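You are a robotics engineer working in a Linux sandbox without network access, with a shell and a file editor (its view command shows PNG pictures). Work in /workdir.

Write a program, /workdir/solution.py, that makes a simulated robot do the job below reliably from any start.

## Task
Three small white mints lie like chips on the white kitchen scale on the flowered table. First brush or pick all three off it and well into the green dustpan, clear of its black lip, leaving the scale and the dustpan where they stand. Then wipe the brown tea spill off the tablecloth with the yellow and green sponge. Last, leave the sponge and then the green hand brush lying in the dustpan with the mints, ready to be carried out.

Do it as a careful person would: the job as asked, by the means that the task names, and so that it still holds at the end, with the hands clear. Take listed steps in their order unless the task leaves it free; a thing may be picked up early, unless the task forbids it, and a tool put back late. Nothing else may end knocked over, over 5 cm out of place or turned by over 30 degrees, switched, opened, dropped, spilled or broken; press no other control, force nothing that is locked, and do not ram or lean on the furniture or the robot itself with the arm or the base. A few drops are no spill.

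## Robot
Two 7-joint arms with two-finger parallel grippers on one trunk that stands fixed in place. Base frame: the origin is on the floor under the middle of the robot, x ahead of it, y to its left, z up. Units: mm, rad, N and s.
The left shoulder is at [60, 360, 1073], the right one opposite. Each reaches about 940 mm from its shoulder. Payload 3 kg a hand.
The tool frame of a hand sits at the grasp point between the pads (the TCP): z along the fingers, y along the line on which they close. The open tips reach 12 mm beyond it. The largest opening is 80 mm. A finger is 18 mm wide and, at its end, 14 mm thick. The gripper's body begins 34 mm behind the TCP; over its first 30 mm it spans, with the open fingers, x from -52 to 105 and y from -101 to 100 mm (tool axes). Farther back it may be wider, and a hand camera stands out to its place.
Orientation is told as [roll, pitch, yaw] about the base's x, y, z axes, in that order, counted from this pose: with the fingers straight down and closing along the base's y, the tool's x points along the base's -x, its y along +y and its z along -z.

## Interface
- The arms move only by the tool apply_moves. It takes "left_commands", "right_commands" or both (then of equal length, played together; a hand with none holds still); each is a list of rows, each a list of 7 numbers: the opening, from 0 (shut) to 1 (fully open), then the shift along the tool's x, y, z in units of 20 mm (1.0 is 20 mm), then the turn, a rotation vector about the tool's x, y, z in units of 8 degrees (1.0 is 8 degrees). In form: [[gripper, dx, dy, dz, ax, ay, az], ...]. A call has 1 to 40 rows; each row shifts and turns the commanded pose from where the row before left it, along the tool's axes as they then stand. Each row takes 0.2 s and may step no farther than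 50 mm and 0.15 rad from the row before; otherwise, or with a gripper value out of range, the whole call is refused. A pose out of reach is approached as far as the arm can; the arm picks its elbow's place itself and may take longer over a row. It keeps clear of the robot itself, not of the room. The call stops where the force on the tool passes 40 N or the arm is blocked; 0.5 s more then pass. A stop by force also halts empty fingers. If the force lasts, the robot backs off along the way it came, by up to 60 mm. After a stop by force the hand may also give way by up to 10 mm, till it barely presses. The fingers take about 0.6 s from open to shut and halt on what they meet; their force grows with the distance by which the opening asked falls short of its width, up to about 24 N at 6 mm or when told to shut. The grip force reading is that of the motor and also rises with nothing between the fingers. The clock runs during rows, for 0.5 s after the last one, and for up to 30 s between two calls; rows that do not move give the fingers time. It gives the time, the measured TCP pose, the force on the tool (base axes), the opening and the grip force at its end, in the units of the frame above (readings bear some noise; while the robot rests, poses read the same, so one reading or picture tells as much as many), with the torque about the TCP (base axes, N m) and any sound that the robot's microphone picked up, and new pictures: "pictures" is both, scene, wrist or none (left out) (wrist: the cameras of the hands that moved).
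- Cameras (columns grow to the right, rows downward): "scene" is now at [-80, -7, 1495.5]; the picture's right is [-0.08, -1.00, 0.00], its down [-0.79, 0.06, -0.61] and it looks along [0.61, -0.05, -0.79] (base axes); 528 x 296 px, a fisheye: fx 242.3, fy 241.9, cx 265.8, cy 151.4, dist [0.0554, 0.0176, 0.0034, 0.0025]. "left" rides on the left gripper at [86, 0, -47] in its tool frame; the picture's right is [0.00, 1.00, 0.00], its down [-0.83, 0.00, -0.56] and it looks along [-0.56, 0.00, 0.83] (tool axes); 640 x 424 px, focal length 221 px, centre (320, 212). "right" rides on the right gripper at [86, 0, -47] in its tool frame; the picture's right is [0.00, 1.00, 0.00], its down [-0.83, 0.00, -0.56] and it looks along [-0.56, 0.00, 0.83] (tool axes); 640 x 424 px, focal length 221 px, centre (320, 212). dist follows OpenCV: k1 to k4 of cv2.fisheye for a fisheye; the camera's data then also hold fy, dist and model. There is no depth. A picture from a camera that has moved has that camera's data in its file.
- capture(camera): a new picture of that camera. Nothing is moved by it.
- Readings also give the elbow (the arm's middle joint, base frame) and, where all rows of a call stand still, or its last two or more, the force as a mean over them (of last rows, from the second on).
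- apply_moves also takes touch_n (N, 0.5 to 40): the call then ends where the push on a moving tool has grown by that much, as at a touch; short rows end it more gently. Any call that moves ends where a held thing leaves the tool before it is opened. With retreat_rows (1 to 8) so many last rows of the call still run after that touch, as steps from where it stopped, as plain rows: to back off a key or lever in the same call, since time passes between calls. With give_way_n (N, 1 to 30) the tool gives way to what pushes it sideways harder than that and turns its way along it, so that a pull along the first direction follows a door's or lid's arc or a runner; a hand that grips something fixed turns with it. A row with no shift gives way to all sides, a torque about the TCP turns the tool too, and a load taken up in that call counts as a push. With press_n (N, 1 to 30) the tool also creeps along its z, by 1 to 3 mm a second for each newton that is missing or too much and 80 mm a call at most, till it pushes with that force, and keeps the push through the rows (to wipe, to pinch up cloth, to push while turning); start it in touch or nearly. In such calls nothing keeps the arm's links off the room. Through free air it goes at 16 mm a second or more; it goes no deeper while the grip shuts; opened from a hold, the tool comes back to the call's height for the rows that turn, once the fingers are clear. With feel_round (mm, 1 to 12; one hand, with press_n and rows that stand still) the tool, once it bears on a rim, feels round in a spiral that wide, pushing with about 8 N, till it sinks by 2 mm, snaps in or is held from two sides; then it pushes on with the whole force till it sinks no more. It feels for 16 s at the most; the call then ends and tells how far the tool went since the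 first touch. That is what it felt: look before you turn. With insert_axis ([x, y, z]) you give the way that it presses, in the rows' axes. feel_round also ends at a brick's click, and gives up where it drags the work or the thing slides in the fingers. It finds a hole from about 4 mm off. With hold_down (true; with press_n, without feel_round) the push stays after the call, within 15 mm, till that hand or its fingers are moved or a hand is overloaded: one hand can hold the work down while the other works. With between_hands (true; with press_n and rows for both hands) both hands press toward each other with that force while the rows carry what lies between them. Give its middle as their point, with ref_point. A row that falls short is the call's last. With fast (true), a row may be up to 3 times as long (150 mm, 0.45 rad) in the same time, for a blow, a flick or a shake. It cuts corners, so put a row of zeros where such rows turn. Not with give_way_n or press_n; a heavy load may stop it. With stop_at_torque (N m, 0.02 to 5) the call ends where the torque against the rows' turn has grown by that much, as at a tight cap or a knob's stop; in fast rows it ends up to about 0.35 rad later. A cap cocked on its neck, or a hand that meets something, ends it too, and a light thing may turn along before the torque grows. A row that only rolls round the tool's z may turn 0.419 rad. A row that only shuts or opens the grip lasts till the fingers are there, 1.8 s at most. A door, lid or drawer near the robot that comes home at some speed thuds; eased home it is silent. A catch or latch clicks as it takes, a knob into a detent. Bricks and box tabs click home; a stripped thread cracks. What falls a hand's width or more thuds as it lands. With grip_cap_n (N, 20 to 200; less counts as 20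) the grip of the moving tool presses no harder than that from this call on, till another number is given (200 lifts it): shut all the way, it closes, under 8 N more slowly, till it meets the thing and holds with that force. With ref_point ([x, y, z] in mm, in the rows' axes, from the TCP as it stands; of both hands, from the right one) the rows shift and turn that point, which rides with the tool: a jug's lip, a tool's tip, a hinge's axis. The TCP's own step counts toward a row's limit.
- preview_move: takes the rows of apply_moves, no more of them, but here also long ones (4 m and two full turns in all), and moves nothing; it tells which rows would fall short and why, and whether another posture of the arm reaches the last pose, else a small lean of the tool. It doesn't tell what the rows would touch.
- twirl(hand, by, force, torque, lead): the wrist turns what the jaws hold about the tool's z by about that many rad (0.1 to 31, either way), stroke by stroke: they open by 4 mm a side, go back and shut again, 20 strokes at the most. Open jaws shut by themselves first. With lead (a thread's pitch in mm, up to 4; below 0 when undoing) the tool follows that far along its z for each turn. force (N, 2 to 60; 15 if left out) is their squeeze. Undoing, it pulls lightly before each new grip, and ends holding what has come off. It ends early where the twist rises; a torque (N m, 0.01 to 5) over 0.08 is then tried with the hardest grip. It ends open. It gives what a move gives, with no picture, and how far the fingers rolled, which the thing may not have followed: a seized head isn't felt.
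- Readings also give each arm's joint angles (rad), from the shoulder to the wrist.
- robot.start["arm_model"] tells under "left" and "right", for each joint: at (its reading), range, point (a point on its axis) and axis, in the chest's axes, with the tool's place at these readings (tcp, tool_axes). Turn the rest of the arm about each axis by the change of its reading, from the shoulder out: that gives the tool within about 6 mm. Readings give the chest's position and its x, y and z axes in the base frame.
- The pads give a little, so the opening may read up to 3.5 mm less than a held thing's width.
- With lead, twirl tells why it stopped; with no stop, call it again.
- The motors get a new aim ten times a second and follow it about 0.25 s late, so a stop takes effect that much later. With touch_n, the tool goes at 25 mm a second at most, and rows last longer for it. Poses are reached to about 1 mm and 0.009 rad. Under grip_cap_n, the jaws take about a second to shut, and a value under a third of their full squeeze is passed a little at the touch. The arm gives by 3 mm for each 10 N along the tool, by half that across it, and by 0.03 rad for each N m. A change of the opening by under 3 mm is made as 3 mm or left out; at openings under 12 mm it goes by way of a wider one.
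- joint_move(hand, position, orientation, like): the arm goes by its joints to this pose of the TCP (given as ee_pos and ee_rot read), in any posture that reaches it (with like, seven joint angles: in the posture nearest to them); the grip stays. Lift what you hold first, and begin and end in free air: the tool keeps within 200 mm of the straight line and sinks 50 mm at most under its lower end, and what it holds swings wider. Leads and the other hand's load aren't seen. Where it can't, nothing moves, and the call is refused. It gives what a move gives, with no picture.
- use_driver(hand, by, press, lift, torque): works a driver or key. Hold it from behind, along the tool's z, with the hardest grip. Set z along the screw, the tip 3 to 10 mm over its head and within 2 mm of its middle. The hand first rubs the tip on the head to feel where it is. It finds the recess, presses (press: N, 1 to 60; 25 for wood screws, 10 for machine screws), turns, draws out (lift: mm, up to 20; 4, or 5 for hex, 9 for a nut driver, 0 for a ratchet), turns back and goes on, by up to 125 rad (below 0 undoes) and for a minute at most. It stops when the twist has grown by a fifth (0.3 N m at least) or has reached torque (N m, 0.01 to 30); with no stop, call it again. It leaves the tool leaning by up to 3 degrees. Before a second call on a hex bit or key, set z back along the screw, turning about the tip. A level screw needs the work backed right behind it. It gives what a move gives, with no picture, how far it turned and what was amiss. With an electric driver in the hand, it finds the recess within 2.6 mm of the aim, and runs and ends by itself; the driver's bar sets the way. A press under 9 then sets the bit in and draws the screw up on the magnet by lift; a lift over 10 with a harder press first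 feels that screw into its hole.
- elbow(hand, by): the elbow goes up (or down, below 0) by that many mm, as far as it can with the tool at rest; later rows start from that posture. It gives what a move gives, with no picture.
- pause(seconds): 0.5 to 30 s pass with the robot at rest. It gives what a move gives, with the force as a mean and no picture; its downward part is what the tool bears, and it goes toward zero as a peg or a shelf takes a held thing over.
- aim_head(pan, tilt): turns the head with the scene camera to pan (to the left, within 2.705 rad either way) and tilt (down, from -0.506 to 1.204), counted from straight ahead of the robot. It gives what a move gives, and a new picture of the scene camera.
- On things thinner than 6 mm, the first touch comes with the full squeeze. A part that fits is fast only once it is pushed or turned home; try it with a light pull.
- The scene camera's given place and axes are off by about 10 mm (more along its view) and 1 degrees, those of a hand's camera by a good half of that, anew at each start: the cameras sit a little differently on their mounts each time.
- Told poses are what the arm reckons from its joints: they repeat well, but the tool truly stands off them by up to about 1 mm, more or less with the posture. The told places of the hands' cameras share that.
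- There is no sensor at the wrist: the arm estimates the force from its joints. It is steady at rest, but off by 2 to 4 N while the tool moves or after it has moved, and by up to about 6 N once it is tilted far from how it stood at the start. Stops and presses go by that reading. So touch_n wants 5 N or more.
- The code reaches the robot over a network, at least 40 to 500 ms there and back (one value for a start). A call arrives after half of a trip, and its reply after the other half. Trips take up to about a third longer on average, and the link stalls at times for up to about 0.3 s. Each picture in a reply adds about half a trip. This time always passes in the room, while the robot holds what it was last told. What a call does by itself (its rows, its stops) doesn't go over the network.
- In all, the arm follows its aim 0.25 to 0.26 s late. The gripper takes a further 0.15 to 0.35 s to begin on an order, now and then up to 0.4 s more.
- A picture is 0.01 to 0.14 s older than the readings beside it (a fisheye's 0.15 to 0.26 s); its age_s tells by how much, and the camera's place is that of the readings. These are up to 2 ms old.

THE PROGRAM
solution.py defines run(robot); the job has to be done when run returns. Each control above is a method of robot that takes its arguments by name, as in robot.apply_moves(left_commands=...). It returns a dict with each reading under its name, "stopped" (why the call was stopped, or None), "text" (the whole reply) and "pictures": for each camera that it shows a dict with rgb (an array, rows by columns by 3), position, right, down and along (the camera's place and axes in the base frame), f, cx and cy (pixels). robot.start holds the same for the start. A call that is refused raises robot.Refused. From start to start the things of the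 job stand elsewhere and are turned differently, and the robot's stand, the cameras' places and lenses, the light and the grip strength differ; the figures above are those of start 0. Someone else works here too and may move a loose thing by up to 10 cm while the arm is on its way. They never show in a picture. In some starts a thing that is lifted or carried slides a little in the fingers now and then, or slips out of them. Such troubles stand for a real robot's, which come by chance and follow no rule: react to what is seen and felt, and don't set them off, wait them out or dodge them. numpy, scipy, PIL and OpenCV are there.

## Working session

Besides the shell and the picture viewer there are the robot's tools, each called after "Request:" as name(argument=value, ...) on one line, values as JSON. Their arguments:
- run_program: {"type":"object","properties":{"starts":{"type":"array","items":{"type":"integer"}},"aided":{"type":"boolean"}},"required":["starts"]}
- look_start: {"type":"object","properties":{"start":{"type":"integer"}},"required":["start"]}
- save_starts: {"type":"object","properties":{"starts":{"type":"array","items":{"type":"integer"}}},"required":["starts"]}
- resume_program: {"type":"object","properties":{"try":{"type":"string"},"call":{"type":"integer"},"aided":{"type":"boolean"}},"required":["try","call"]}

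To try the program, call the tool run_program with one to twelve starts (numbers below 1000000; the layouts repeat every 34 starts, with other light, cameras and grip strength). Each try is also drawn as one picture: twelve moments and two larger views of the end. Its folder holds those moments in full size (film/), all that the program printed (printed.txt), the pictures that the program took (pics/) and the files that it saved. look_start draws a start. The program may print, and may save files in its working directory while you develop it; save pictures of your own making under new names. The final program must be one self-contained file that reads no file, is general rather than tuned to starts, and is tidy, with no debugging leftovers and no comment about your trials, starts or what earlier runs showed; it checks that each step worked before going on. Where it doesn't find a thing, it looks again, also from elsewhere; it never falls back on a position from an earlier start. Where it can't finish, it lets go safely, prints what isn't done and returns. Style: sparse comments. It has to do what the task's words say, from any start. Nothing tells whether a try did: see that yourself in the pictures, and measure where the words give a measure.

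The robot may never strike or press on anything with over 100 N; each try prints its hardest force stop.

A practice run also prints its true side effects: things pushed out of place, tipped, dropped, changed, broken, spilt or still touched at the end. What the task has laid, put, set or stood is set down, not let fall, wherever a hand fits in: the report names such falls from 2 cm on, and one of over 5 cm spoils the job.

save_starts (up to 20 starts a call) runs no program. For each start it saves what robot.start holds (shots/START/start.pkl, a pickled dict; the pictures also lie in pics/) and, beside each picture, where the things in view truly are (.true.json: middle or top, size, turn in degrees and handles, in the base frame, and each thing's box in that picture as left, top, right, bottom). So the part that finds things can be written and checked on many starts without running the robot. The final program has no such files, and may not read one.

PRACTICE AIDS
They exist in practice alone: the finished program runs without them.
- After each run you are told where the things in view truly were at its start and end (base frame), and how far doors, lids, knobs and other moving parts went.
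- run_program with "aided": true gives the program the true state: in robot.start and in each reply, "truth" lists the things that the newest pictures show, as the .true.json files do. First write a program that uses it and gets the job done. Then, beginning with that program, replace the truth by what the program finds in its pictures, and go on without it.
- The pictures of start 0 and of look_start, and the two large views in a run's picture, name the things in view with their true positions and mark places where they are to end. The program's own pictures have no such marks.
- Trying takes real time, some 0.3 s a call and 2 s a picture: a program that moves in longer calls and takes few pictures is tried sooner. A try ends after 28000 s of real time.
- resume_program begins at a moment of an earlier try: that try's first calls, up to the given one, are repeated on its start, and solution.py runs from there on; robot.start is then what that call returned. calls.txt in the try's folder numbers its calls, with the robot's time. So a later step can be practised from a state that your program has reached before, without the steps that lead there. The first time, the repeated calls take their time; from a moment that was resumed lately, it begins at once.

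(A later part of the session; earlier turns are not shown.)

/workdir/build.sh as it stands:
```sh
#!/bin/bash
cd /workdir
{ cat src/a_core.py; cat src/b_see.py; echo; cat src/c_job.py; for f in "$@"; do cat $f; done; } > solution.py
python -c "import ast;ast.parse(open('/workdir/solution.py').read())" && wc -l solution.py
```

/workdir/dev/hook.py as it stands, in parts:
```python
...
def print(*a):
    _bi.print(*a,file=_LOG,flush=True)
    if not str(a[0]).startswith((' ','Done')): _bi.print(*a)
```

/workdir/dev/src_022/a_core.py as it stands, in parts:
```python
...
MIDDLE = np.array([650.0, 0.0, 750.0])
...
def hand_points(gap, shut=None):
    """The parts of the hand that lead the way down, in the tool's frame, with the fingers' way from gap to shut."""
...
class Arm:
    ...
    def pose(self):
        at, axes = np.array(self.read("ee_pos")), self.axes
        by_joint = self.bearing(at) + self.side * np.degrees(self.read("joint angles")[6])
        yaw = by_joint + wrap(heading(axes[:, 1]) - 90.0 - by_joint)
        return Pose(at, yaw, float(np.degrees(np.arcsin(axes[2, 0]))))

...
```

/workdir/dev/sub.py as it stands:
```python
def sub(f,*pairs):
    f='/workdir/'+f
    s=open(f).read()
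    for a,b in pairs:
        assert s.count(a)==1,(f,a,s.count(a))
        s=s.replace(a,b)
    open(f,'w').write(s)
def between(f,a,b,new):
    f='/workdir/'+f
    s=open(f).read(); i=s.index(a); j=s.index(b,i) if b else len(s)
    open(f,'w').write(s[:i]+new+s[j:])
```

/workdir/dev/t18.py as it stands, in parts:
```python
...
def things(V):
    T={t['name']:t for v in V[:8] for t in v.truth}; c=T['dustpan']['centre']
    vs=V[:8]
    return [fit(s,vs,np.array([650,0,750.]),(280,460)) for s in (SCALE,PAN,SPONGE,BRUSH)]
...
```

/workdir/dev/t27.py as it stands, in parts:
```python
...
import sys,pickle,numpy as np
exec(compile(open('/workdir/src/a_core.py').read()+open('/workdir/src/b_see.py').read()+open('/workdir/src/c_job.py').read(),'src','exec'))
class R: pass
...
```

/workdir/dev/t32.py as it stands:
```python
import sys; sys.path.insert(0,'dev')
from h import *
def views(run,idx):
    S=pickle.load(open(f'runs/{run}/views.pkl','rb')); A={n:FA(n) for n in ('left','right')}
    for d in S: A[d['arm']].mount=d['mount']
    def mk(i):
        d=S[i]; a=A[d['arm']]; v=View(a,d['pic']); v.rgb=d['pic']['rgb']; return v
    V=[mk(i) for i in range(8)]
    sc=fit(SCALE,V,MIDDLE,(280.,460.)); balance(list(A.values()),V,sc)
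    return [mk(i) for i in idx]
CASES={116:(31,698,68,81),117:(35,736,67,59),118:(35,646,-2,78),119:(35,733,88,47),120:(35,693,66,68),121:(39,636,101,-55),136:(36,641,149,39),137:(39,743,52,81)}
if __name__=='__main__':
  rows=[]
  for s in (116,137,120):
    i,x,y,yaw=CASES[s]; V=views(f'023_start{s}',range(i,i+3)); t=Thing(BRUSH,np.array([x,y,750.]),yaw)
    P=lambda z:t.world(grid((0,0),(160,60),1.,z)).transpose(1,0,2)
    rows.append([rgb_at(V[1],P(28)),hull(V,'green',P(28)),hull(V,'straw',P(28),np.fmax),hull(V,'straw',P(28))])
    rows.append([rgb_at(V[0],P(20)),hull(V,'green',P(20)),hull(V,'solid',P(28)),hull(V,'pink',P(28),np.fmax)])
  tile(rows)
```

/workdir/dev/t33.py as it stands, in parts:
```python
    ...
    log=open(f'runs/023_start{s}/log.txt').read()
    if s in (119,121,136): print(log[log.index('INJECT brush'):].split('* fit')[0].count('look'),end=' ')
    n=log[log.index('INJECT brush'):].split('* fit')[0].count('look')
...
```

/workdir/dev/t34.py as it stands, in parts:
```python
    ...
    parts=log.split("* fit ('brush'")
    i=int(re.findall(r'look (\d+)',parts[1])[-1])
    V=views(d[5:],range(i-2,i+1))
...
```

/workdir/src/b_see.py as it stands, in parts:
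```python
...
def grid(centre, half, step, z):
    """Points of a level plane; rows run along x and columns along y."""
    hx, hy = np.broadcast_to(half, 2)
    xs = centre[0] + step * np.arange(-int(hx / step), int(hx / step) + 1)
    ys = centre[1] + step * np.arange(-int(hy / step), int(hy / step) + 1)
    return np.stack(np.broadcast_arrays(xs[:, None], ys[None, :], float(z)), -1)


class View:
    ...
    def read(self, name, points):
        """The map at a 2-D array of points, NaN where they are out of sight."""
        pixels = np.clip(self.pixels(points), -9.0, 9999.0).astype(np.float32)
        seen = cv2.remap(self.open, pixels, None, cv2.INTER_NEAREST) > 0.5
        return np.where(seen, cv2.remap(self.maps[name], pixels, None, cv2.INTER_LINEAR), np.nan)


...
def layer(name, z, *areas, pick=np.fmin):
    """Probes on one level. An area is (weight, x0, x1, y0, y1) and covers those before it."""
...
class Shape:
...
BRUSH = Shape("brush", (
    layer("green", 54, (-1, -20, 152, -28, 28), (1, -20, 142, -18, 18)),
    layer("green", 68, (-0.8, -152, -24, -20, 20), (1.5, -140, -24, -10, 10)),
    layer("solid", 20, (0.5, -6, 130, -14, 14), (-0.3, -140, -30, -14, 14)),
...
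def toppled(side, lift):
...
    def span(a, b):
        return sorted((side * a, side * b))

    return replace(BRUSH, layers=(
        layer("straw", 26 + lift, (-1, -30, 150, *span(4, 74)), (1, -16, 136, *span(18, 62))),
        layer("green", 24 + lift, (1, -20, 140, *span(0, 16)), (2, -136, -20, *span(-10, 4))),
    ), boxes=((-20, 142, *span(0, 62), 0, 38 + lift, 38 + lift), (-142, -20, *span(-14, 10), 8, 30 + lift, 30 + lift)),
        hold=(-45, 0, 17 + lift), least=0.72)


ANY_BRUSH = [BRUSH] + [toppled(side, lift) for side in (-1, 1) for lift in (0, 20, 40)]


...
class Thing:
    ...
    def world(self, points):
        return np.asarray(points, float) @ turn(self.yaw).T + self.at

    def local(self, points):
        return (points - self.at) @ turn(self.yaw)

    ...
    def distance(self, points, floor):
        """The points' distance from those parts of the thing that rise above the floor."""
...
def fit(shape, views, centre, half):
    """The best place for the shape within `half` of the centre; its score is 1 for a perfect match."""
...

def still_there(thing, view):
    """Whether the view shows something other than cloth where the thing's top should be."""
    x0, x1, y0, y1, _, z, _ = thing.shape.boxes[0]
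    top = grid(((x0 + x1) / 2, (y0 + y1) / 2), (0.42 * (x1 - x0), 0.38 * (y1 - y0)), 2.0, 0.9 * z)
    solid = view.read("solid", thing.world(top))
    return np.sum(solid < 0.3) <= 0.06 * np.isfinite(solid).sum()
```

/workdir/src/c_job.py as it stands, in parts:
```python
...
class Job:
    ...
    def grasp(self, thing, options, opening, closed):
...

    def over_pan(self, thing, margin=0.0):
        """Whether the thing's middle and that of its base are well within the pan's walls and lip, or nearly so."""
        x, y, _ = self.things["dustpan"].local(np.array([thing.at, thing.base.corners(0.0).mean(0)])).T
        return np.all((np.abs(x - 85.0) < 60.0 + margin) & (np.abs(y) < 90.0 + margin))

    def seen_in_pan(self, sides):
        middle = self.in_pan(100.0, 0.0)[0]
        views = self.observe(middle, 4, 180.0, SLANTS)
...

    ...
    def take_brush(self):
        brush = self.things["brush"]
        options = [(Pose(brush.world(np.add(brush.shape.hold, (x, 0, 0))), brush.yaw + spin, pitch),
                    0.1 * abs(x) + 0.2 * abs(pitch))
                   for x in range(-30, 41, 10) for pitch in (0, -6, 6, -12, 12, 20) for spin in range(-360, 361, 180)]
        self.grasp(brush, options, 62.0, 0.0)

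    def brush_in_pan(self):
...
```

View /workdir/dev/m.png

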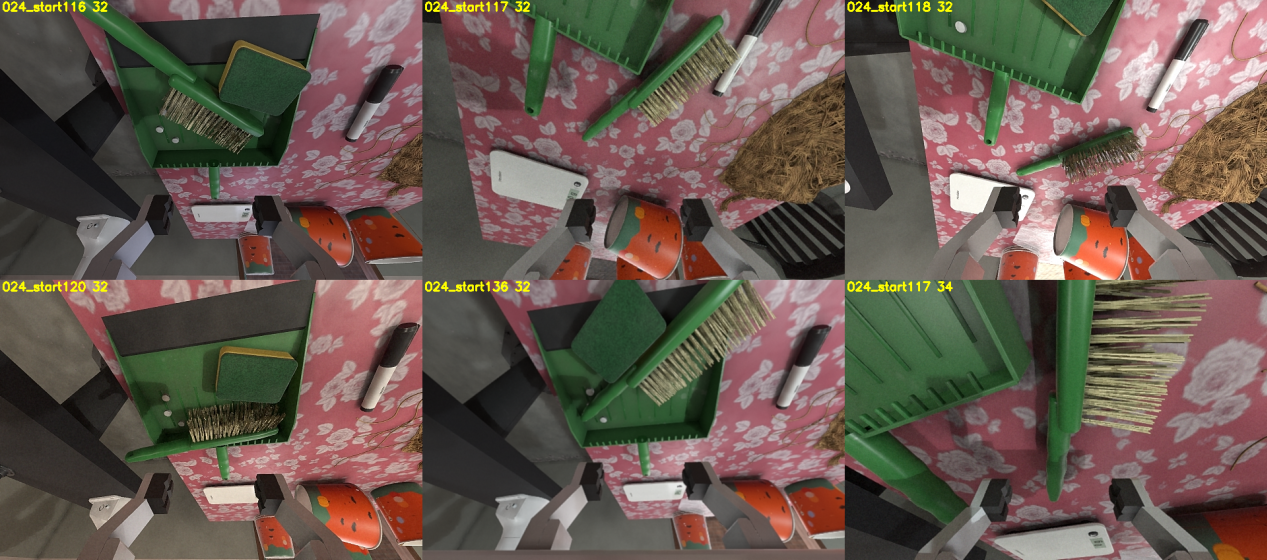

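```bash
cd /workdir; python - <<'E'
import sys; sys.path.insert(0,'dev')
from sub import sub, between
sub('src/b_see.py',
("""    ), boxes=((-20, 142, *span(0, 62), 0, 38 + lift, 38 + lift), (-142, -20, *span(-14, 10), 8, 30 + lift, 30 + lift)),
        hold=(-45, 0, 17 + lift), least=0.72)
""","""    ), boxes=(
        (-20, 142, *span(0, 32), 0, top, top),
        (-16, 136, *span(32, 62), 0, top, top),
        (-142, -20, *span(-14, 10), 8, top - 8, top - 8),
    ), hold=(-45, 0, top - 21), least=0.72)
"""),
("""    return replace(BRUSH, layers=(
        layer("straw", 26 + lift,""","""    top = 38 + lift
    return replace(BRUSH, layers=(
        layer("straw", top - 12,"""),
("""layer("green", 24 + lift,""","""layer("green", top - 14,"""))
between('src/c_job.py',"    def over_pan(self","    def seen_in_pan(",'''    def over_pan(self, thing, margin=0.0):
        """Whether the thing's middle is well within the pan's walls and lip, or nearly so."""
        corners = self.things["dustpan"].local(thing.corners(0.0))
        x, y, _ = (corners.min(0) + corners.max(0)) / 2.0
        return 20.0 - margin < x < 150.0 + margin and abs(y) < 90.0 + margin

''')
sub('src/c_job.py',
("""        self.grasp(brush, options, 62.0, 0.0)
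""","""        pan, closing = self.things["dustpan"], hand_points(62.0, 20.0)
        options = [(pose, cost) for pose, cost in options if pan.distance(pose.world(closing), self.table).min() > 2.0]
        self.grasp(brush, options, 62.0, 0.0)
"""))
E
cat > dev/t35.py <<'E'
import sys; sys.path.insert(0,'dev')
from t32 import *
import re
for s in (117,119,120,121):
    log=open(f'runs/024_start{s}/log.txt').read(); log=log[log.index('INJECT brush'):]
    i=int(re.findall(r'look (\d+)',log[:log.index('still_there')])[-1])
    V=views(f'024_start{s}',range(i-3,i+1))
    t=max([fit(sh,V[:3],MIDDLE,(280.,460.)) for sh in ANY_BRUSH],key=lambda f:f.score)
    x0, x1, y0, y1, _, z, _ = t.shape.boxes[0]
    top = grid(((x0 + x1) / 2, (y0+y1)/2), (0.42 * (x1 - x0), 0.38 * (y1 - y0)), 2.0, 0.9 * z)
    solid = V[3].read("solid", t.world(top))
    print(s,t.at.round(),t.yaw.round(),z,t.score,np.sum(solid < 0.3)/np.isfinite(solid).sum())
E
python dev/t35.py;  awk '/INJECT brush/{f=1} f' runs/024_start121/log.txt | grep -v "look\|fit" | sed 's/np.float64//g' | cut -c1-130 | sed -n 12,30p
```

```text
117 [683. 118. 750.] 71.0 38 0.8400815164778416 0.03076923076923077
119 [719. 108. 750.] 46.0 38 0.898761894603203 nan
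120 [516. 111. 750.] -2.0 58 0.76247212705083 nan
121 [700. 161. 750.] -112.0 38 0.7684634152203551 nan
   383.8 l 3 rows  -> (727 231 826.8) yaw -112 pitch -12 gap 61.6 gf 0.1 F [-0.1, -1.9, -0.5] elb 1248 [1s]
 * still_there True [0.0s]
   387.9 l 14 rows {'touch_n': 8.0} -> (727 230 779.5) yaw -112 pitch -12 gap 61.6 gf 0.1 F [-0.9, -1.8, 0.3] elb 1221 [4s]
   390.9 l 11 rows {'touch_n': 6.0} -> (728 230 767.4) yaw -112 pitch -12 gap 61.6 gf 0.0 F [-0.7, -2.4, 0.3] elb 1214 [3s]
   392.6 l 1 rows {'grip_cap_n': 40.0} -> (728 231 767.3) yaw -112 pitch -12 gap 22.0 gf 29.2 F [0.3, -2.8, 0.8] elb 1214 [2s]
 * choose left None [0.6s]
 * choose left ('(440 264 810.3) yaw -22 pitch -12', 'room 8.6 slack 128') [0.2s]
   394.8 l 3 rows  -> (728 231 789.4) yaw -112 pitch -12 gap 22.0 gf 29.2 F [-0.8, -0.9, -3.9] elb 1227 [4s]
   396.4 l 4 rows  -> (727 231 820.3) yaw -112 pitch -12 gap 22.0 gf 28.5 F [-0.6, -1.2, -3.1] elb 1244 [3s]
   400.4 l 15 rows  -> (438 265 819.2) yaw -22 pitch -12 gap 22.0 gf 29.0 F [-1.1, -1.2, -3.4] elb 1372 [7s]
   402.6 l 3 rows  -> (441 263 827.2) yaw -22 pitch -12 gap 22.0 gf 28.8 F [-0.9, -1.1, -3.0] elb 1376 [4s]
   408.3 l 46 rows {'touch_n': 8.0} -> (439 263 799.1) yaw -22 pitch -12 gap 22.0 gf 28.8 F [-0.4, -1.4, -0.2] STOP stopped in row
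   410.8 l 1 rows {'grip_cap_n': 20.0} -> (439 264 799.9) yaw -22 pitch -12 gap 54.2 gf 0.7 F [1.3, -0.3, 0.6] elb 1359 [12s]
   413.8 l 7 rows  -> (440 264 857.0) yaw -22 pitch -12 gap 54.0 gf 0.0 F [0.0, -1.1, 0.2] elb 1389 [8s]
   415.2 l 3 rows  -> (440 264 860.3) yaw -22 pitch -12 gap 54.0 gf 0.0 F [-1.5, -1.7, -1.0] elb 1390 [1s]
   419.0 l 15 rows  -> (535 216 930.3) yaw 67 pitch -10 gap 54.0 gf 0.0 F [-0.1, 0.2, -0.1] elb 1383 [3s]
   423.1 l 14 rows  -> (514 258 930.8) yaw -12 pitch -10 gap 54.0 gf 0.0 F [0.1, -2.2, -0.4] elb 1394 [3s]
   427.3 l 14 rows  -> (552 288 930.0) yaw -93 pitch -10 gap 54.0 gf 0.1 F [-0.5, -1.3, 1.4] elb 1383 [3s]
   431.4 l 14 rows  -> (587 254 930.6) yaw -173 pitch -10 gap 54.0 gf 0.0 F [-0.2, -0.7, -0.5] elb 1361 [3s]/workdir/dev/t35.py:12: RuntimeWarning: invalid value encountered in scalar divide
  print(s,t.at.round(),t.yaw.round(),z,t.score,np.sum(solid < 0.3)/np.isfinite(solid).sum())
```

```bash
cd /workdir; ./build.sh dev/hook.py dev/inject2.py
```

```text
1233 solution.py
```

Request:
run_program(starts=[117,120,138,139,140,141,142,143])

```text
start 117: the program ran to its end; ended at 348 s after 179 calls; force stops 0; side effects: hand brush was let fall 3 cm into its place; picture: runs/025_start117/film.png
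truly, at the start (base frame, mm): mint middle [522.0, -268.0, 771.0], turned -175.0 degrees; dustpan middle [550.0, 192.0, 782.0], turned 90.0 degrees; mint middle [540.0, -176.0, 771.0], turned -156.0 degrees; mint middle [473.0, -246.0, 771.0], turned 95.0 degrees; sponge middle [512.0, -60.0, 766.0]; hand brush middle [750.0, 60.0, 789.0], turned 90.0 degrees; kitchen scale middle [570.0, -210.0, 759.0], turned 90.0 degrees; kitchen scale tare button middle [656.0, -155.0, 769.0], slid to -0.0 (shut 0.0, open 2.0); marker pen middle [800.0, 240.0, 759.0], turned 102.0 degrees
truly, at the end (base frame, mm): mint middle [471.0, 245.0, 757.0], turned -161.0 degrees; dustpan middle [550.0, 192.0, 782.0], turned 90.0 degrees; mint middle [477.0, 179.0, 756.0], turned -127.0 degrees; mint middle [460.0, 210.0, 757.0], turned -143.0 degrees; sponge middle [608.0, 269.0, 770.0]; hand brush middle [669.0, 90.0, 768.0], turned 64.0 degrees
truly, parts that move: kitchen scale tare button slides from 0 (shut) to 2 (open) mm: -0 at the start, -0 to -0 on the way, -0 at the end
INJECT brush 2 6 [709. 119. 826.]
Setback: the brush slipped out
Stopped, as the brush lies where the hand cannot get at it. Not done: leaving the brush in the dustpan.

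start 120: the program ran to its end; ended at 386 s after 189 calls; force stops 0; side effects: hand brush was dropped, not set down; hand brush was let fall 6 cm into its place; picture: runs/025_start120/film.png
truly, at the start (base frame, mm): mint middle [565.0, -309.0, 771.0], turned 69.0 degrees; dustpan middle [550.0, 142.0, 782.0], turned 90.0 degrees; mint middle [610.0, -257.0, 771.0], turned -39.0 degrees; mint middle [570.0, -270.0, 771.0], turned 12.0 degrees; sponge middle [516.0, -104.0, 766.0]; hand brush middle [750.0, 9.0, 789.0], turned 90.0 degrees; kitchen scale middle [570.0, -260.0, 759.0], turned 90.0 degrees; kitchen scale tare button middle [656.0, -205.0, 769.0], slid to -0.0 (shut 0.0, open 2.0); marker pen middle [800.0, 190.0, 759.0], turned 102.0 degrees
truly, at the end (base frame, mm): dustpan middle [552.0, 142.0, 782.0], turned 90.0 degrees; mint middle [477.0, 131.0, 756.0], turned -2.0 degrees; mint middle [461.0, 160.0, 757.0], turned 121.0 degrees; sponge middle [606.0, 220.0, 770.0]; hand brush middle [533.0, 152.0, 792.0], turned -7.0 degrees
truly, parts that move: kitchen scale tare button slides from 0 (shut) to 2 (open) mm: -0 at the start, -0 to -0 on the way, -0 at the end
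INJECT brush 10 14 [551. 166. 862.]
Setback: the brush slipped out

start 138: the program ran to its end; ended at 447 s after 196 calls; force stops 0; side effects: none; picture: runs/025_start138/film.png
truly, at the start (base frame, mm): mint middle [477.0, -151.0, 771.0], turned 64.0 degrees; dustpan middle [550.0, 242.0, 782.0], turned 90.0 degrees; mint middle [555.0, -230.0, 771.0], turned -167.0 degrees; mint middle [605.0, -172.0, 771.0], turned 28.0 degrees; sponge middle [506.0, 13.0, 766.0]; hand brush middle [750.0, 110.0, 789.0], turned 90.0 degrees; kitchen scale middle [570.0, -160.0, 759.0], turned 90.0 degrees; marker pen middle [800.0, 290.0, 759.0], turned 102.0 degrees; tied handle middle [772.0, 515.0, 836.0]; kitchen scale tare button middle [656.0, -105.0, 769.0], slid to -0.0 (shut 0.0, open 2.0); finished bucket middle [770.0, 515.0, 825.0], turned 160.0 degrees; single paper bucket middle [853.0, -141.0, 824.0], turned 101.0 degrees; paper bucket middle [748.0, -550.0, 840.0], turned 90.0 degrees; long loose string middle [926.0, 206.0, 766.0]; plastic bag middle [784.0, -365.0, 760.0]; paper bucket middle [748.0, -550.0, 832.0], turned 30.0 degrees
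truly, at the end (base frame, mm): mint middle [476.0, 231.0, 756.0], turned 82.0 degrees; dustpan middle [550.0, 242.0, 782.0], turned 90.0 degrees; mint middle [457.0, 260.0, 757.0], turned 127.0 degrees; sponge middle [608.0, 324.0, 770.0]; hand brush middle [521.0, 298.0, 795.0], turned -22.0 degrees
truly, parts that move: kitchen scale tare button slides from 0 (shut) to 2 (open) mm: -0 at the start, -0 to -0 on the way, -0 at the end
INJECT brush 0 3 [749. 146. 824.]
Setback: the brush slipped out

start 139: the program ran to its end; ended at 365 s after 178 calls; force stops 0; side effects: hand brush was let fall 4 cm into its place; picture: runs/025_start139/film.png
truly, at the start (base frame, mm): mint middle [627.0, -146.0, 771.0], turned 141.0 degrees; dustpan middle [550.0, 192.0, 782.0], turned 90.0 degrees; mint middle [477.0, -187.0, 771.0], turned -30.0 degrees; mint middle [623.0, -216.0, 771.0], turned -126.0 degrees; sponge middle [515.0, -39.0, 766.0]; hand brush middle [750.0, 59.0, 789.0], turned 90.0 degrees; kitchen scale middle [570.0, -210.0, 759.0], turned 90.0 degrees; kitchen scale tare button middle [656.0, -155.0, 769.0], slid to -0.0 (shut 0.0, open 2.0); marker pen middle [800.0, 240.0, 759.0], turned 102.0 degrees; single paper bucket middle [853.0, -192.0, 824.0], turned 100.0 degrees; plastic bag middle [784.0, -416.0, 760.0]; paper bucket middle [748.0, -600.0, 840.0], turned 90.0 degrees; paper bucket middle [748.0, -600.0, 832.0], turned 30.0 degrees; paper bucket middle [748.0, -600.0, 824.0], turned 105.0 degrees; packing sleeve middle [748.0, -600.0, 845.0]
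truly, at the end (base frame, mm): mint middle [476.0, 179.0, 756.0], turned 58.0 degrees; dustpan middle [550.0, 192.0, 782.0], turned 90.0 degrees; mint middle [469.0, 246.0, 757.0], turned -115.0 degrees; sponge middle [605.0, 270.0, 770.0]; hand brush middle [512.0, 191.0, 791.0], turned -7.0 degrees
truly, parts that move: kitchen scale tare button slides from 0 (shut) to 2 (open) mm: -0 at the start, -0 to -0 on the way, -0 at the end
INJECT brush 0 4 [552. 214. 825.]
Setback: the brush slipped out

start 140: the program ran to its end; ended at 440 s after 208 calls; force stops 0; side effects: none; picture: runs/025_start140/film.png
truly, at the start (base frame, mm): mint middle [556.0, -315.0, 771.0], turned -61.0 degrees; dustpan middle [600.0, 142.0, 782.0], turned 90.0 degrees; mint middle [659.0, -314.0, 771.0], turned 175.0 degrees; mint middle [561.0, -221.0, 771.0], turned 136.0 degrees; sponge middle [488.0, -100.0, 766.0]; hand brush middle [780.0, 111.0, 789.0], turned 94.0 degrees; kitchen scale middle [620.0, -260.0, 759.0], turned 90.0 degrees; kitchen scale tare button middle [706.0, -205.0, 769.0], slid to -0.0 (shut 0.0, open 2.0); marker pen middle [850.0, 190.0, 759.0], turned 102.0 degrees; tied handle middle [822.0, 415.0, 836.0]
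truly, at the end (base frame, mm): mint middle [510.0, 161.0, 757.0], turned 49.0 degrees; dustpan middle [600.0, 142.0, 782.0], turned 90.0 degrees; mint middle [520.0, 197.0, 757.0], turned -162.0 degrees; mint middle [527.0, 131.0, 756.0], turned 165.0 degrees; sponge middle [663.0, 228.0, 770.0]; hand brush middle [557.0, 351.0, 768.0], turned 3.0 degrees
truly, parts that move: kitchen scale tare button slides from 0 (shut) to 2 (open) mm: -0 at the start, -0 to -0 on the way, -0 at the end
INJECT brush 11 17 [614. 163. 855.]
Setback: the brush slipped out
Stopped, as the brush lies where the hand cannot get at it. Not done: leaving the brush in the dustpan.

start 141: the program ran to its end; ended at 459 s after 209 calls; force stops 0; side effects: hand brush was dropped, not set down; hand brush was let fall 7 cm into its place; picture: runs/025_start141/film.png
truly, at the start (base frame, mm): dustpan middle [500.0, 192.0, 782.0], turned 90.0 degrees; mint middle [569.0, -243.0, 771.0], turned 2.0 degrees; mint middle [523.0, -246.0, 771.0], turned -166.0 degrees; sponge middle [455.0, -52.0, 766.0]; hand brush middle [678.0, 130.0, 789.0], turned -87.0 degrees; single paper bucket middle [803.0, -192.0, 824.0], turned 100.0 degrees; kitchen scale tare button middle [606.0, -155.0, 769.0], slid to -0.0 (shut 0.0, open 2.0); marker pen middle [750.0, 240.0, 759.0], turned 102.0 degrees; kitchen scale middle [520.0, -210.0, 759.0], turned 90.0 degrees; plastic bag middle [734.0, -416.0, 760.0]; long loose string middle [876.0, 156.0, 766.0]; long loose string middle [878.0, 78.0, 760.0]; paper bucket middle [698.0, -600.0, 840.0], turned 90.0 degrees; long loose string middle [888.0, 174.0, 762.0]; paper bucket middle [698.0, -600.0, 832.0], turned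 30.0 degrees; paper bucket middle [698.0, -600.0, 824.0], turned 105.0 degrees
truly, at the end (base frame, mm): mint middle [426.0, 183.0, 756.0], turned -40.0 degrees; dustpan middle [500.0, 192.0, 782.0], turned 90.0 degrees; mint middle [420.0, 249.0, 757.0], turned 47.0 degrees; mint middle [407.0, 213.0, 757.0], turned -54.0 degrees; sponge middle [565.0, 304.0, 773.0]; hand brush middle [479.0, 279.0, 772.0], turned -26.0 degrees; paper bucket middle [698.0, -600.0, 840.0], turned 90.0 degrees; paper bucket middle [698.0, -600.0, 832.0], turned 30.0 degrees; paper bucket middle [698.0, -600.0, 824.0], turned 105.0 degrees; packing sleeve middle [698.0, -600.0, 845.0]
truly, parts that move: kitchen scale tare button slides from 0 (shut) to 2 (open) mm: -0 at the start, -0 to -0 on the way, -0 at the end
Setback: the mint slipped out
INJECT brush 8 12 [502. 218. 856.]
Setback: the brush slipped out

start 142: the program ran to its end; ended at 391 s after 208 calls; force stops 0; side effects: none; picture: runs/025_start142/film.png
truly, at the start (base frame, mm): mint middle [485.0, -336.0, 771.0], turned -83.0 degrees; dustpan middle [550.0, 142.0, 782.0], turned 90.0 degrees; mint middle [625.0, -182.0, 771.0], turned -56.0 degrees; mint middle [489.0, -241.0, 771.0], turned -119.0 degrees; sponge middle [458.0, -106.0, 766.0]; hand brush middle [727.0, 54.0, 789.0], turned 84.0 degrees; kitchen scale middle [570.0, -260.0, 759.0], turned 90.0 degrees; kitchen scale tare button middle [656.0, -205.0, 769.0], slid to -0.0 (shut 0.0, open 2.0); tied handle middle [772.0, 414.0, 836.0]; marker pen middle [800.0, 190.0, 759.0], turned 102.0 degrees; finished bucket middle [770.0, 415.0, 825.0], turned 160.0 degrees
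truly, at the end (base frame, mm): mint middle [470.0, 196.0, 757.0], turned -63.0 degrees; dustpan middle [550.0, 142.0, 782.0], turned 90.0 degrees; mint middle [477.0, 132.0, 756.0], turned 47.0 degrees; mint middle [459.0, 161.0, 757.0], turned -14.0 degrees; sponge middle [615.0, 232.0, 771.0]; hand brush middle [529.0, 229.0, 772.0], turned -41.0 degrees
truly, parts that move: kitchen scale tare button slides from 0 (shut) to 2 (open) mm: -0 at the start, -0 to -0 on the way, -0 at the end
INJECT brush 0 4 [717.  94. 862.]
Setback: the brush slipped out

start 143: the program ran to its end; ended at 425 s after 202 calls; force stops 0; side effects: none; picture: runs/025_start143/film.png
truly, at the start (base frame, mm): mint middle [545.0, -282.0, 771.0], turned 114.0 degrees; dustpan middle [550.0, 142.0, 782.0], turned 90.0 degrees; mint middle [482.0, -228.0, 771.0], turned -99.0 degrees; mint middle [625.0, -227.0, 771.0], turned 123.0 degrees; sponge middle [470.0, -80.0, 766.0]; hand brush middle [750.0, 10.0, 789.0], turned 90.0 degrees; marker pen middle [800.0, 190.0, 759.0], turned 102.0 degrees; kitchen scale middle [570.0, -260.0, 759.0], turned 90.0 degrees; kitchen scale tare button middle [656.0, -205.0, 769.0], slid to -0.0 (shut 0.0, open 2.0); long loose string middle [926.0, 106.0, 766.0]; tied handle middle [772.0, 415.0, 836.0]; long loose string middle [937.0, 124.0, 762.0]; long loose string middle [928.0, 28.0, 760.0]; finished bucket middle [770.0, 415.0, 825.0], turned 160.0 degrees; long loose string middle [955.0, 26.0, 765.0]; single paper bucket middle [853.0, -241.0, 824.0], turned 101.0 degrees
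truly, at the end (base frame, mm): dustpan middle [550.0, 142.0, 782.0], turned 90.0 degrees; mint middle [477.0, 129.0, 756.0], turned -69.0 degrees; mint middle [459.0, 159.0, 757.0], turned -123.0 degrees; sponge middle [608.0, 221.0, 770.0]; hand brush middle [523.0, 197.0, 795.0], turned -23.0 degrees
truly, parts that move: kitchen scale tare button slides from 0 (shut) to 2 (open) mm: -0 at the start, -0 to -0 on the way, -0 at the end
INJECT brush 0 4 [710.  68. 863.]
Setback: the brush slipped out
```

```bash
cd /workdir; python - <<'E'
import sys; sys.path.insert(0,'dev')
from sub import sub, between
sub('src/b_see.py',("hold=(-45, 0, top - 21)","hold=(-45, 0, top - 18)"))
E
./build.sh; awk 'length>120{print FILENAME": "FNR": "length}' solution.py; python - <<'E'
import ast,re,collections
s=open('/workdir/solution.py').read(); t=ast.parse(s)
names=collections.Counter(re.findall(r'[A-Za-z_]\w*',s))
for n in ast.walk(t):
    if isinstance(n,(ast.FunctionDef,ast.ClassDef)) and names[n.name]<2: print('unused def',n.name)
    if isinstance(n,ast.Name) and isinstance(n.ctx,ast.Store) and names[n.id]<2: print('unused var',n.id)
    if isinstance(n,ast.Attribute) and isinstance(n.ctx,ast.Store) and names[n.attr]<2: print('unused attr',n.attr)
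    if isinstance(n,ast.alias) and names[(n.asname or n.name).split('.')[0]]<2: print('unused import',n.name)
    if isinstance(n,ast.FunctionDef):
        body=ast.unparse(n)
        for a in n.args.args:
            if len(re.findall(r'\b%s\b'%a.arg,body))<2: print('unused arg',n.name,a.arg)
for m in ("light red blue pink brown grey green yellow white pure straw black solid").split(): print(m,s.count('"%s"'%m),end='; ')
E
echo; sed -n '/^@dataclass(frozen=True, eq=False)/,/^class Thing/p' solution.py | head -90; sed -n '/def set_down/,$p' solution.py
```

```text
1147 solution.py
light 3; red 3; blue 2; pink 3; brown 2; grey 3; green 9; yellow 2; white 2; pure 3; straw 3; black 2; solid 3; 
@dataclass(frozen=True, eq=False)
class Shape:
    """How a thing looks (layers) and the room it takes (boxes: x0, x1, y0, y1, bottom, top at x0, top at x1)."""
    name: str
    layers: tuple
    boxes: tuple
    period: int = 360
    hold: tuple = (0.0, 0.0, 0.0)
    loose: float = OPEN
    least: float = 0.62


MINT = Shape("mint", (), ((-7, 7, -7, 7, 0, 6, 6),), loose=26.0)
SCALE = Shape("scale", (
    layer("white", 18, (-2, -120, 120, -94, 94), (1, -110, 110, -84, 84), (-3, 78, 94, 48, 62)),
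), ((-110, 110, -85, 85, 0, 18, 18), (74, 98, 43, 67, 18, 22, 22)))
PAN = Shape("dustpan", (
    layer("black", 2, (-1, 156, 224, -130, 130), (1, 168, 214, -120, 120)),
    layer("green", 3, (0.2, 10, 166, -114, 114), (-0.3, 170, 214, -120, 120)),
    layer("green", 47, (-1, -14, 50, -134, 134), (1, -2, 50, -122, 122), (0, -14, 0, -16, 16)),
    layer("green", 57, (-1, -136, -14, -20, 20), (1, -126, -14, -10, 10)),
), ((0, 213, -122, 122, 0, 3, 3), (-3, 13, -123, 123, 0, 47, 47), (-130, 6, -12, 12, 35, 65, 53),
    (0, 50, 119, 123, 0, 47, 47), (50, 200, 119, 123, 0, 47, 3),
    (0, 50, -123, -119, 0, 47, 47), (50, 200, -123, -119, 0, 47, 3)))
SPONGE = Shape("sponge", (
    layer("green", 31, (-1, -56, 56, -42, 42), (1, -44, 44, -30, 30)),
), ((-45, 45, -30, 30, 0, 32, 32),), period=180, hold=(0, 0, 26), loose=74.0, least=0.75)
BRUSH = Shape("brush", (
    layer("green", 54, (-1, -20, 152, -28, 28), (1, -20, 142, -18, 18)),
    layer("green", 68, (-0.8, -152, -24, -20, 20), (1.5, -140, -24, -10, 10)),
    layer("solid", 20, (0.5, -6, 130, -14, 14), (-0.3, -140, -30, -14, 14)),
), ((-20, 142, -19, 19, 0, 63, 61), (-142, -20, -11, 11, 53, 78, 70)), hold=(35, 0, 53), loose=54.0)

# Green on green, the sponge and the brush are known by what slanted views show of their sides.
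SPONGE_SIDES = replace(SPONGE, layers=(
    layer("yellow", 13, (-0.3, -70, 70, -55, 55), (0, -55, 55, -40, 40), (1, -48, 48, -33, 33), (0, -42, 42, -27, 27),
          pick=np.fmax),), least=0.5)
BRISTLES = replace(BRUSH, layers=(
    layer("straw", 15, (-0.3, -40, 162, -50, 50), (0, -24, 146, -34, 34), (1, -4, 126, -14, 14), pick=np.fmax),
    layer("green", 68, (0.3, -140, -24, -10, 10))), least=0.78)


def toppled(side, lift):
    """The brush on its side, its bristles toward that side of its y, and propped up by the lift."""
    def span(a, b):
        return sorted((side * a, side * b))

    top = 38 + lift
    return replace(BRUSH, layers=(
        layer("straw", top - 12, (-1, -30, 150, *span(4, 74)), (1, -16, 136, *span(18, 62))),
        layer("green", top - 14, (1, -20, 140, *span(0, 16)), (2, -136, -20, *span(-10, 4))),
    ), boxes=(
        (-20, 142, *span(0, 32), 0, top, top),
        (-16, 136, *span(32, 62), 0, top, top),
        (-142, -20, *span(-14, 10), 8, top - 8, top - 8),
    ), hold=(-45, 0, top - 18), least=0.72)


ANY_BRUSH = [BRUSH] + [toppled(side, lift) for side in (-1, 1) for lift in (0, 20, 40)]


@dataclass(frozen=True, eq=False)
class Thing:
    def set_down(self, place):
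        """Set the load down in the pan, as near to its place as there is room; else on top of what is there."""
        arm, load = self.arm, self.arm.load
        options = [(pose, 0.25 * np.hypot(x, y) + 0.15 * abs(spin))
                   for x in range(-24, 25, 4) for y in range(-12, 25, 4) for spin in range(-16, 17, 4)
                   for yaw in range(0, 360, load.thing.shape.period)
                   for pose in load.poses(*self.in_pan(*np.add(place, (x, y, yaw + spin))))]
        for lift in (0.0, 40.0):
            goal = self.choose(arm, [(pose.raised(lift), cost) for pose, cost in options],
                               hand_points(load.thing.shape.loose), self.table + 3.0 + lift, load, 9.0)
            if goal:
                self.travel(goal.raised(16.0))
                self.lower(goal.raised(-8.0 - lift), 16.0 + lift, 8.0)
                return self.release(self.table + 3.0)
        raise GiveUp(f"there is no room for the {load.thing.shape.name} in the dustpan")

    def over_pan(self, thing, margin=0.0):
        """Whether the thing's middle is well within the pan's walls and lip, or nearly so."""
        corners = self.things["dustpan"].local(thing.corners(0.0))
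        x, y, _ = (corners.min(0) + corners.max(0)) / 2.0
        return 20.0 - margin < x < 150.0 + margin and abs(y) < 90.0 + margin

    def seen_in_pan(self, sides):
        middle = self.in_pan(100.0, 0.0)[0]
        views = self.observe(middle, 4, 180.0, SLANTS)
        return self.recognise([sides], views, middle, 140.0) and self.over_pan(self.things[sides.name])

    def stow_sponge(self):
        self.take_sponge()
        self.set_down(SPONGE_PLACE)
        if not self.seen_in_pan(SPONGE_SIDES):
            raise Setback("the sponge is not seen in the dustpan")

    def take_brush(self):
        brush = self.things["brush"]
        options = [(Pose(brush.world(np.add(brush.shape.hold, (x, 0, 0))), brush.yaw + spin, pitch),
                    0.1 * abs(x) + 0.2 * abs(pitch))
                   for x in range(-30, 41, 10) for pitch in (0, -6, 6, -12, 12, 20) for spin in range(-360, 361, 180)]
        pan, closing = self.things["dustpan"], hand_points(62.0, 20.0)
        options = [(pose, cost) for pose, cost in options if pan.distance(pose.world(closing), self.table).min() > 2.0]
        self.grasp(brush, options, 62.0, 0.0)

    def brush_in_pan(self):
        if self.over_pan(self.things["brush"], 40.0) and self.seen_in_pan(BRISTLES):
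            return True
        return self.over_pan(self.locate(ANY_BRUSH, BRUSH))

    def stow_brush(self):
        if not self.brush_in_pan():
            self.take_brush()
            self.set_down(BRUSH_PLACE)
            if not self.brush_in_pan():
                raise Setback("the brush is not seen in the dustpan")

    # The whole job

    def recover(self):
        """Get the hand empty and clear, ready to look again."""
        arm = self.arm
        if arm.load and arm.holding():
            try:
                return self.put_back()
            except Setback:
                if arm.holding():
                    arm.move(arm.pose.level(self.table + TIP), step=2.0, touch_n=6.0)
        if arm.load:
            self.release(self.table)
        else:
            self.rise(40.0)

    def attempt(self, step, tries):
        for _ in range(tries):
            try:
                return step()
            except Setback as setback:
                print(f"Setback: {setback}")
                self.recover()
        raise GiveUp("there were too many setbacks")

    def withdraw(self):
        for arm in (self.right, self.left):
            if arm.load:
                self.use(arm)
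                self.recover()
        self.park(self.left)
        self.park(self.right)


def run(robot):
    job = Job(robot)
    steps = [("finding the things", job.survey, 2),
             ("putting the mints in the dustpan", job.clear_mints, 20),
             ("wiping up the tea", job.wipe, 6),
             ("leaving the sponge in the dustpan", job.stow_sponge, 6),
             ("leaving the brush in the dustpan", job.stow_brush, 6)]
    try:
        while steps:
            job.attempt(*steps[0][1:])
            print(f"Done: {steps.pop(0)[0]}")
    except (GiveUp, robot.Refused) as reason:
        print(f"Stopped, as {reason}. Not done: {'; '.join(name for name, *_ in steps)}.")
    job.withdraw()
```

```bash
cd /workdir; python - <<'E'
import sys; sys.path.insert(0,'dev')
from sub import sub, between
sub('src/b_see.py',('''    """How a thing looks (layers) and the room it takes (boxes: x0, x1, y0, y1, bottom, top at x0, top at x1)."""
''','''    """How a thing looks (layers) and the room it takes (boxes: x0, x1, y0, y1, bottom, top at x0, top at x1).

    It looks alike after a turn by `period`, is gripped at `hold`, is let go at the opening `loose`
    and is recognised from the score `least` on.
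    """
'''))
E
./build.sh; grep -c "_DEV\|INJECT\|truth" solution.py; md5sum solution.py; cp solution.py dev/final_v1.py
```

```text
1151 solution.py
0
50675624a2bc9ccb1c9cd72ab3f124bd  solution.py
```

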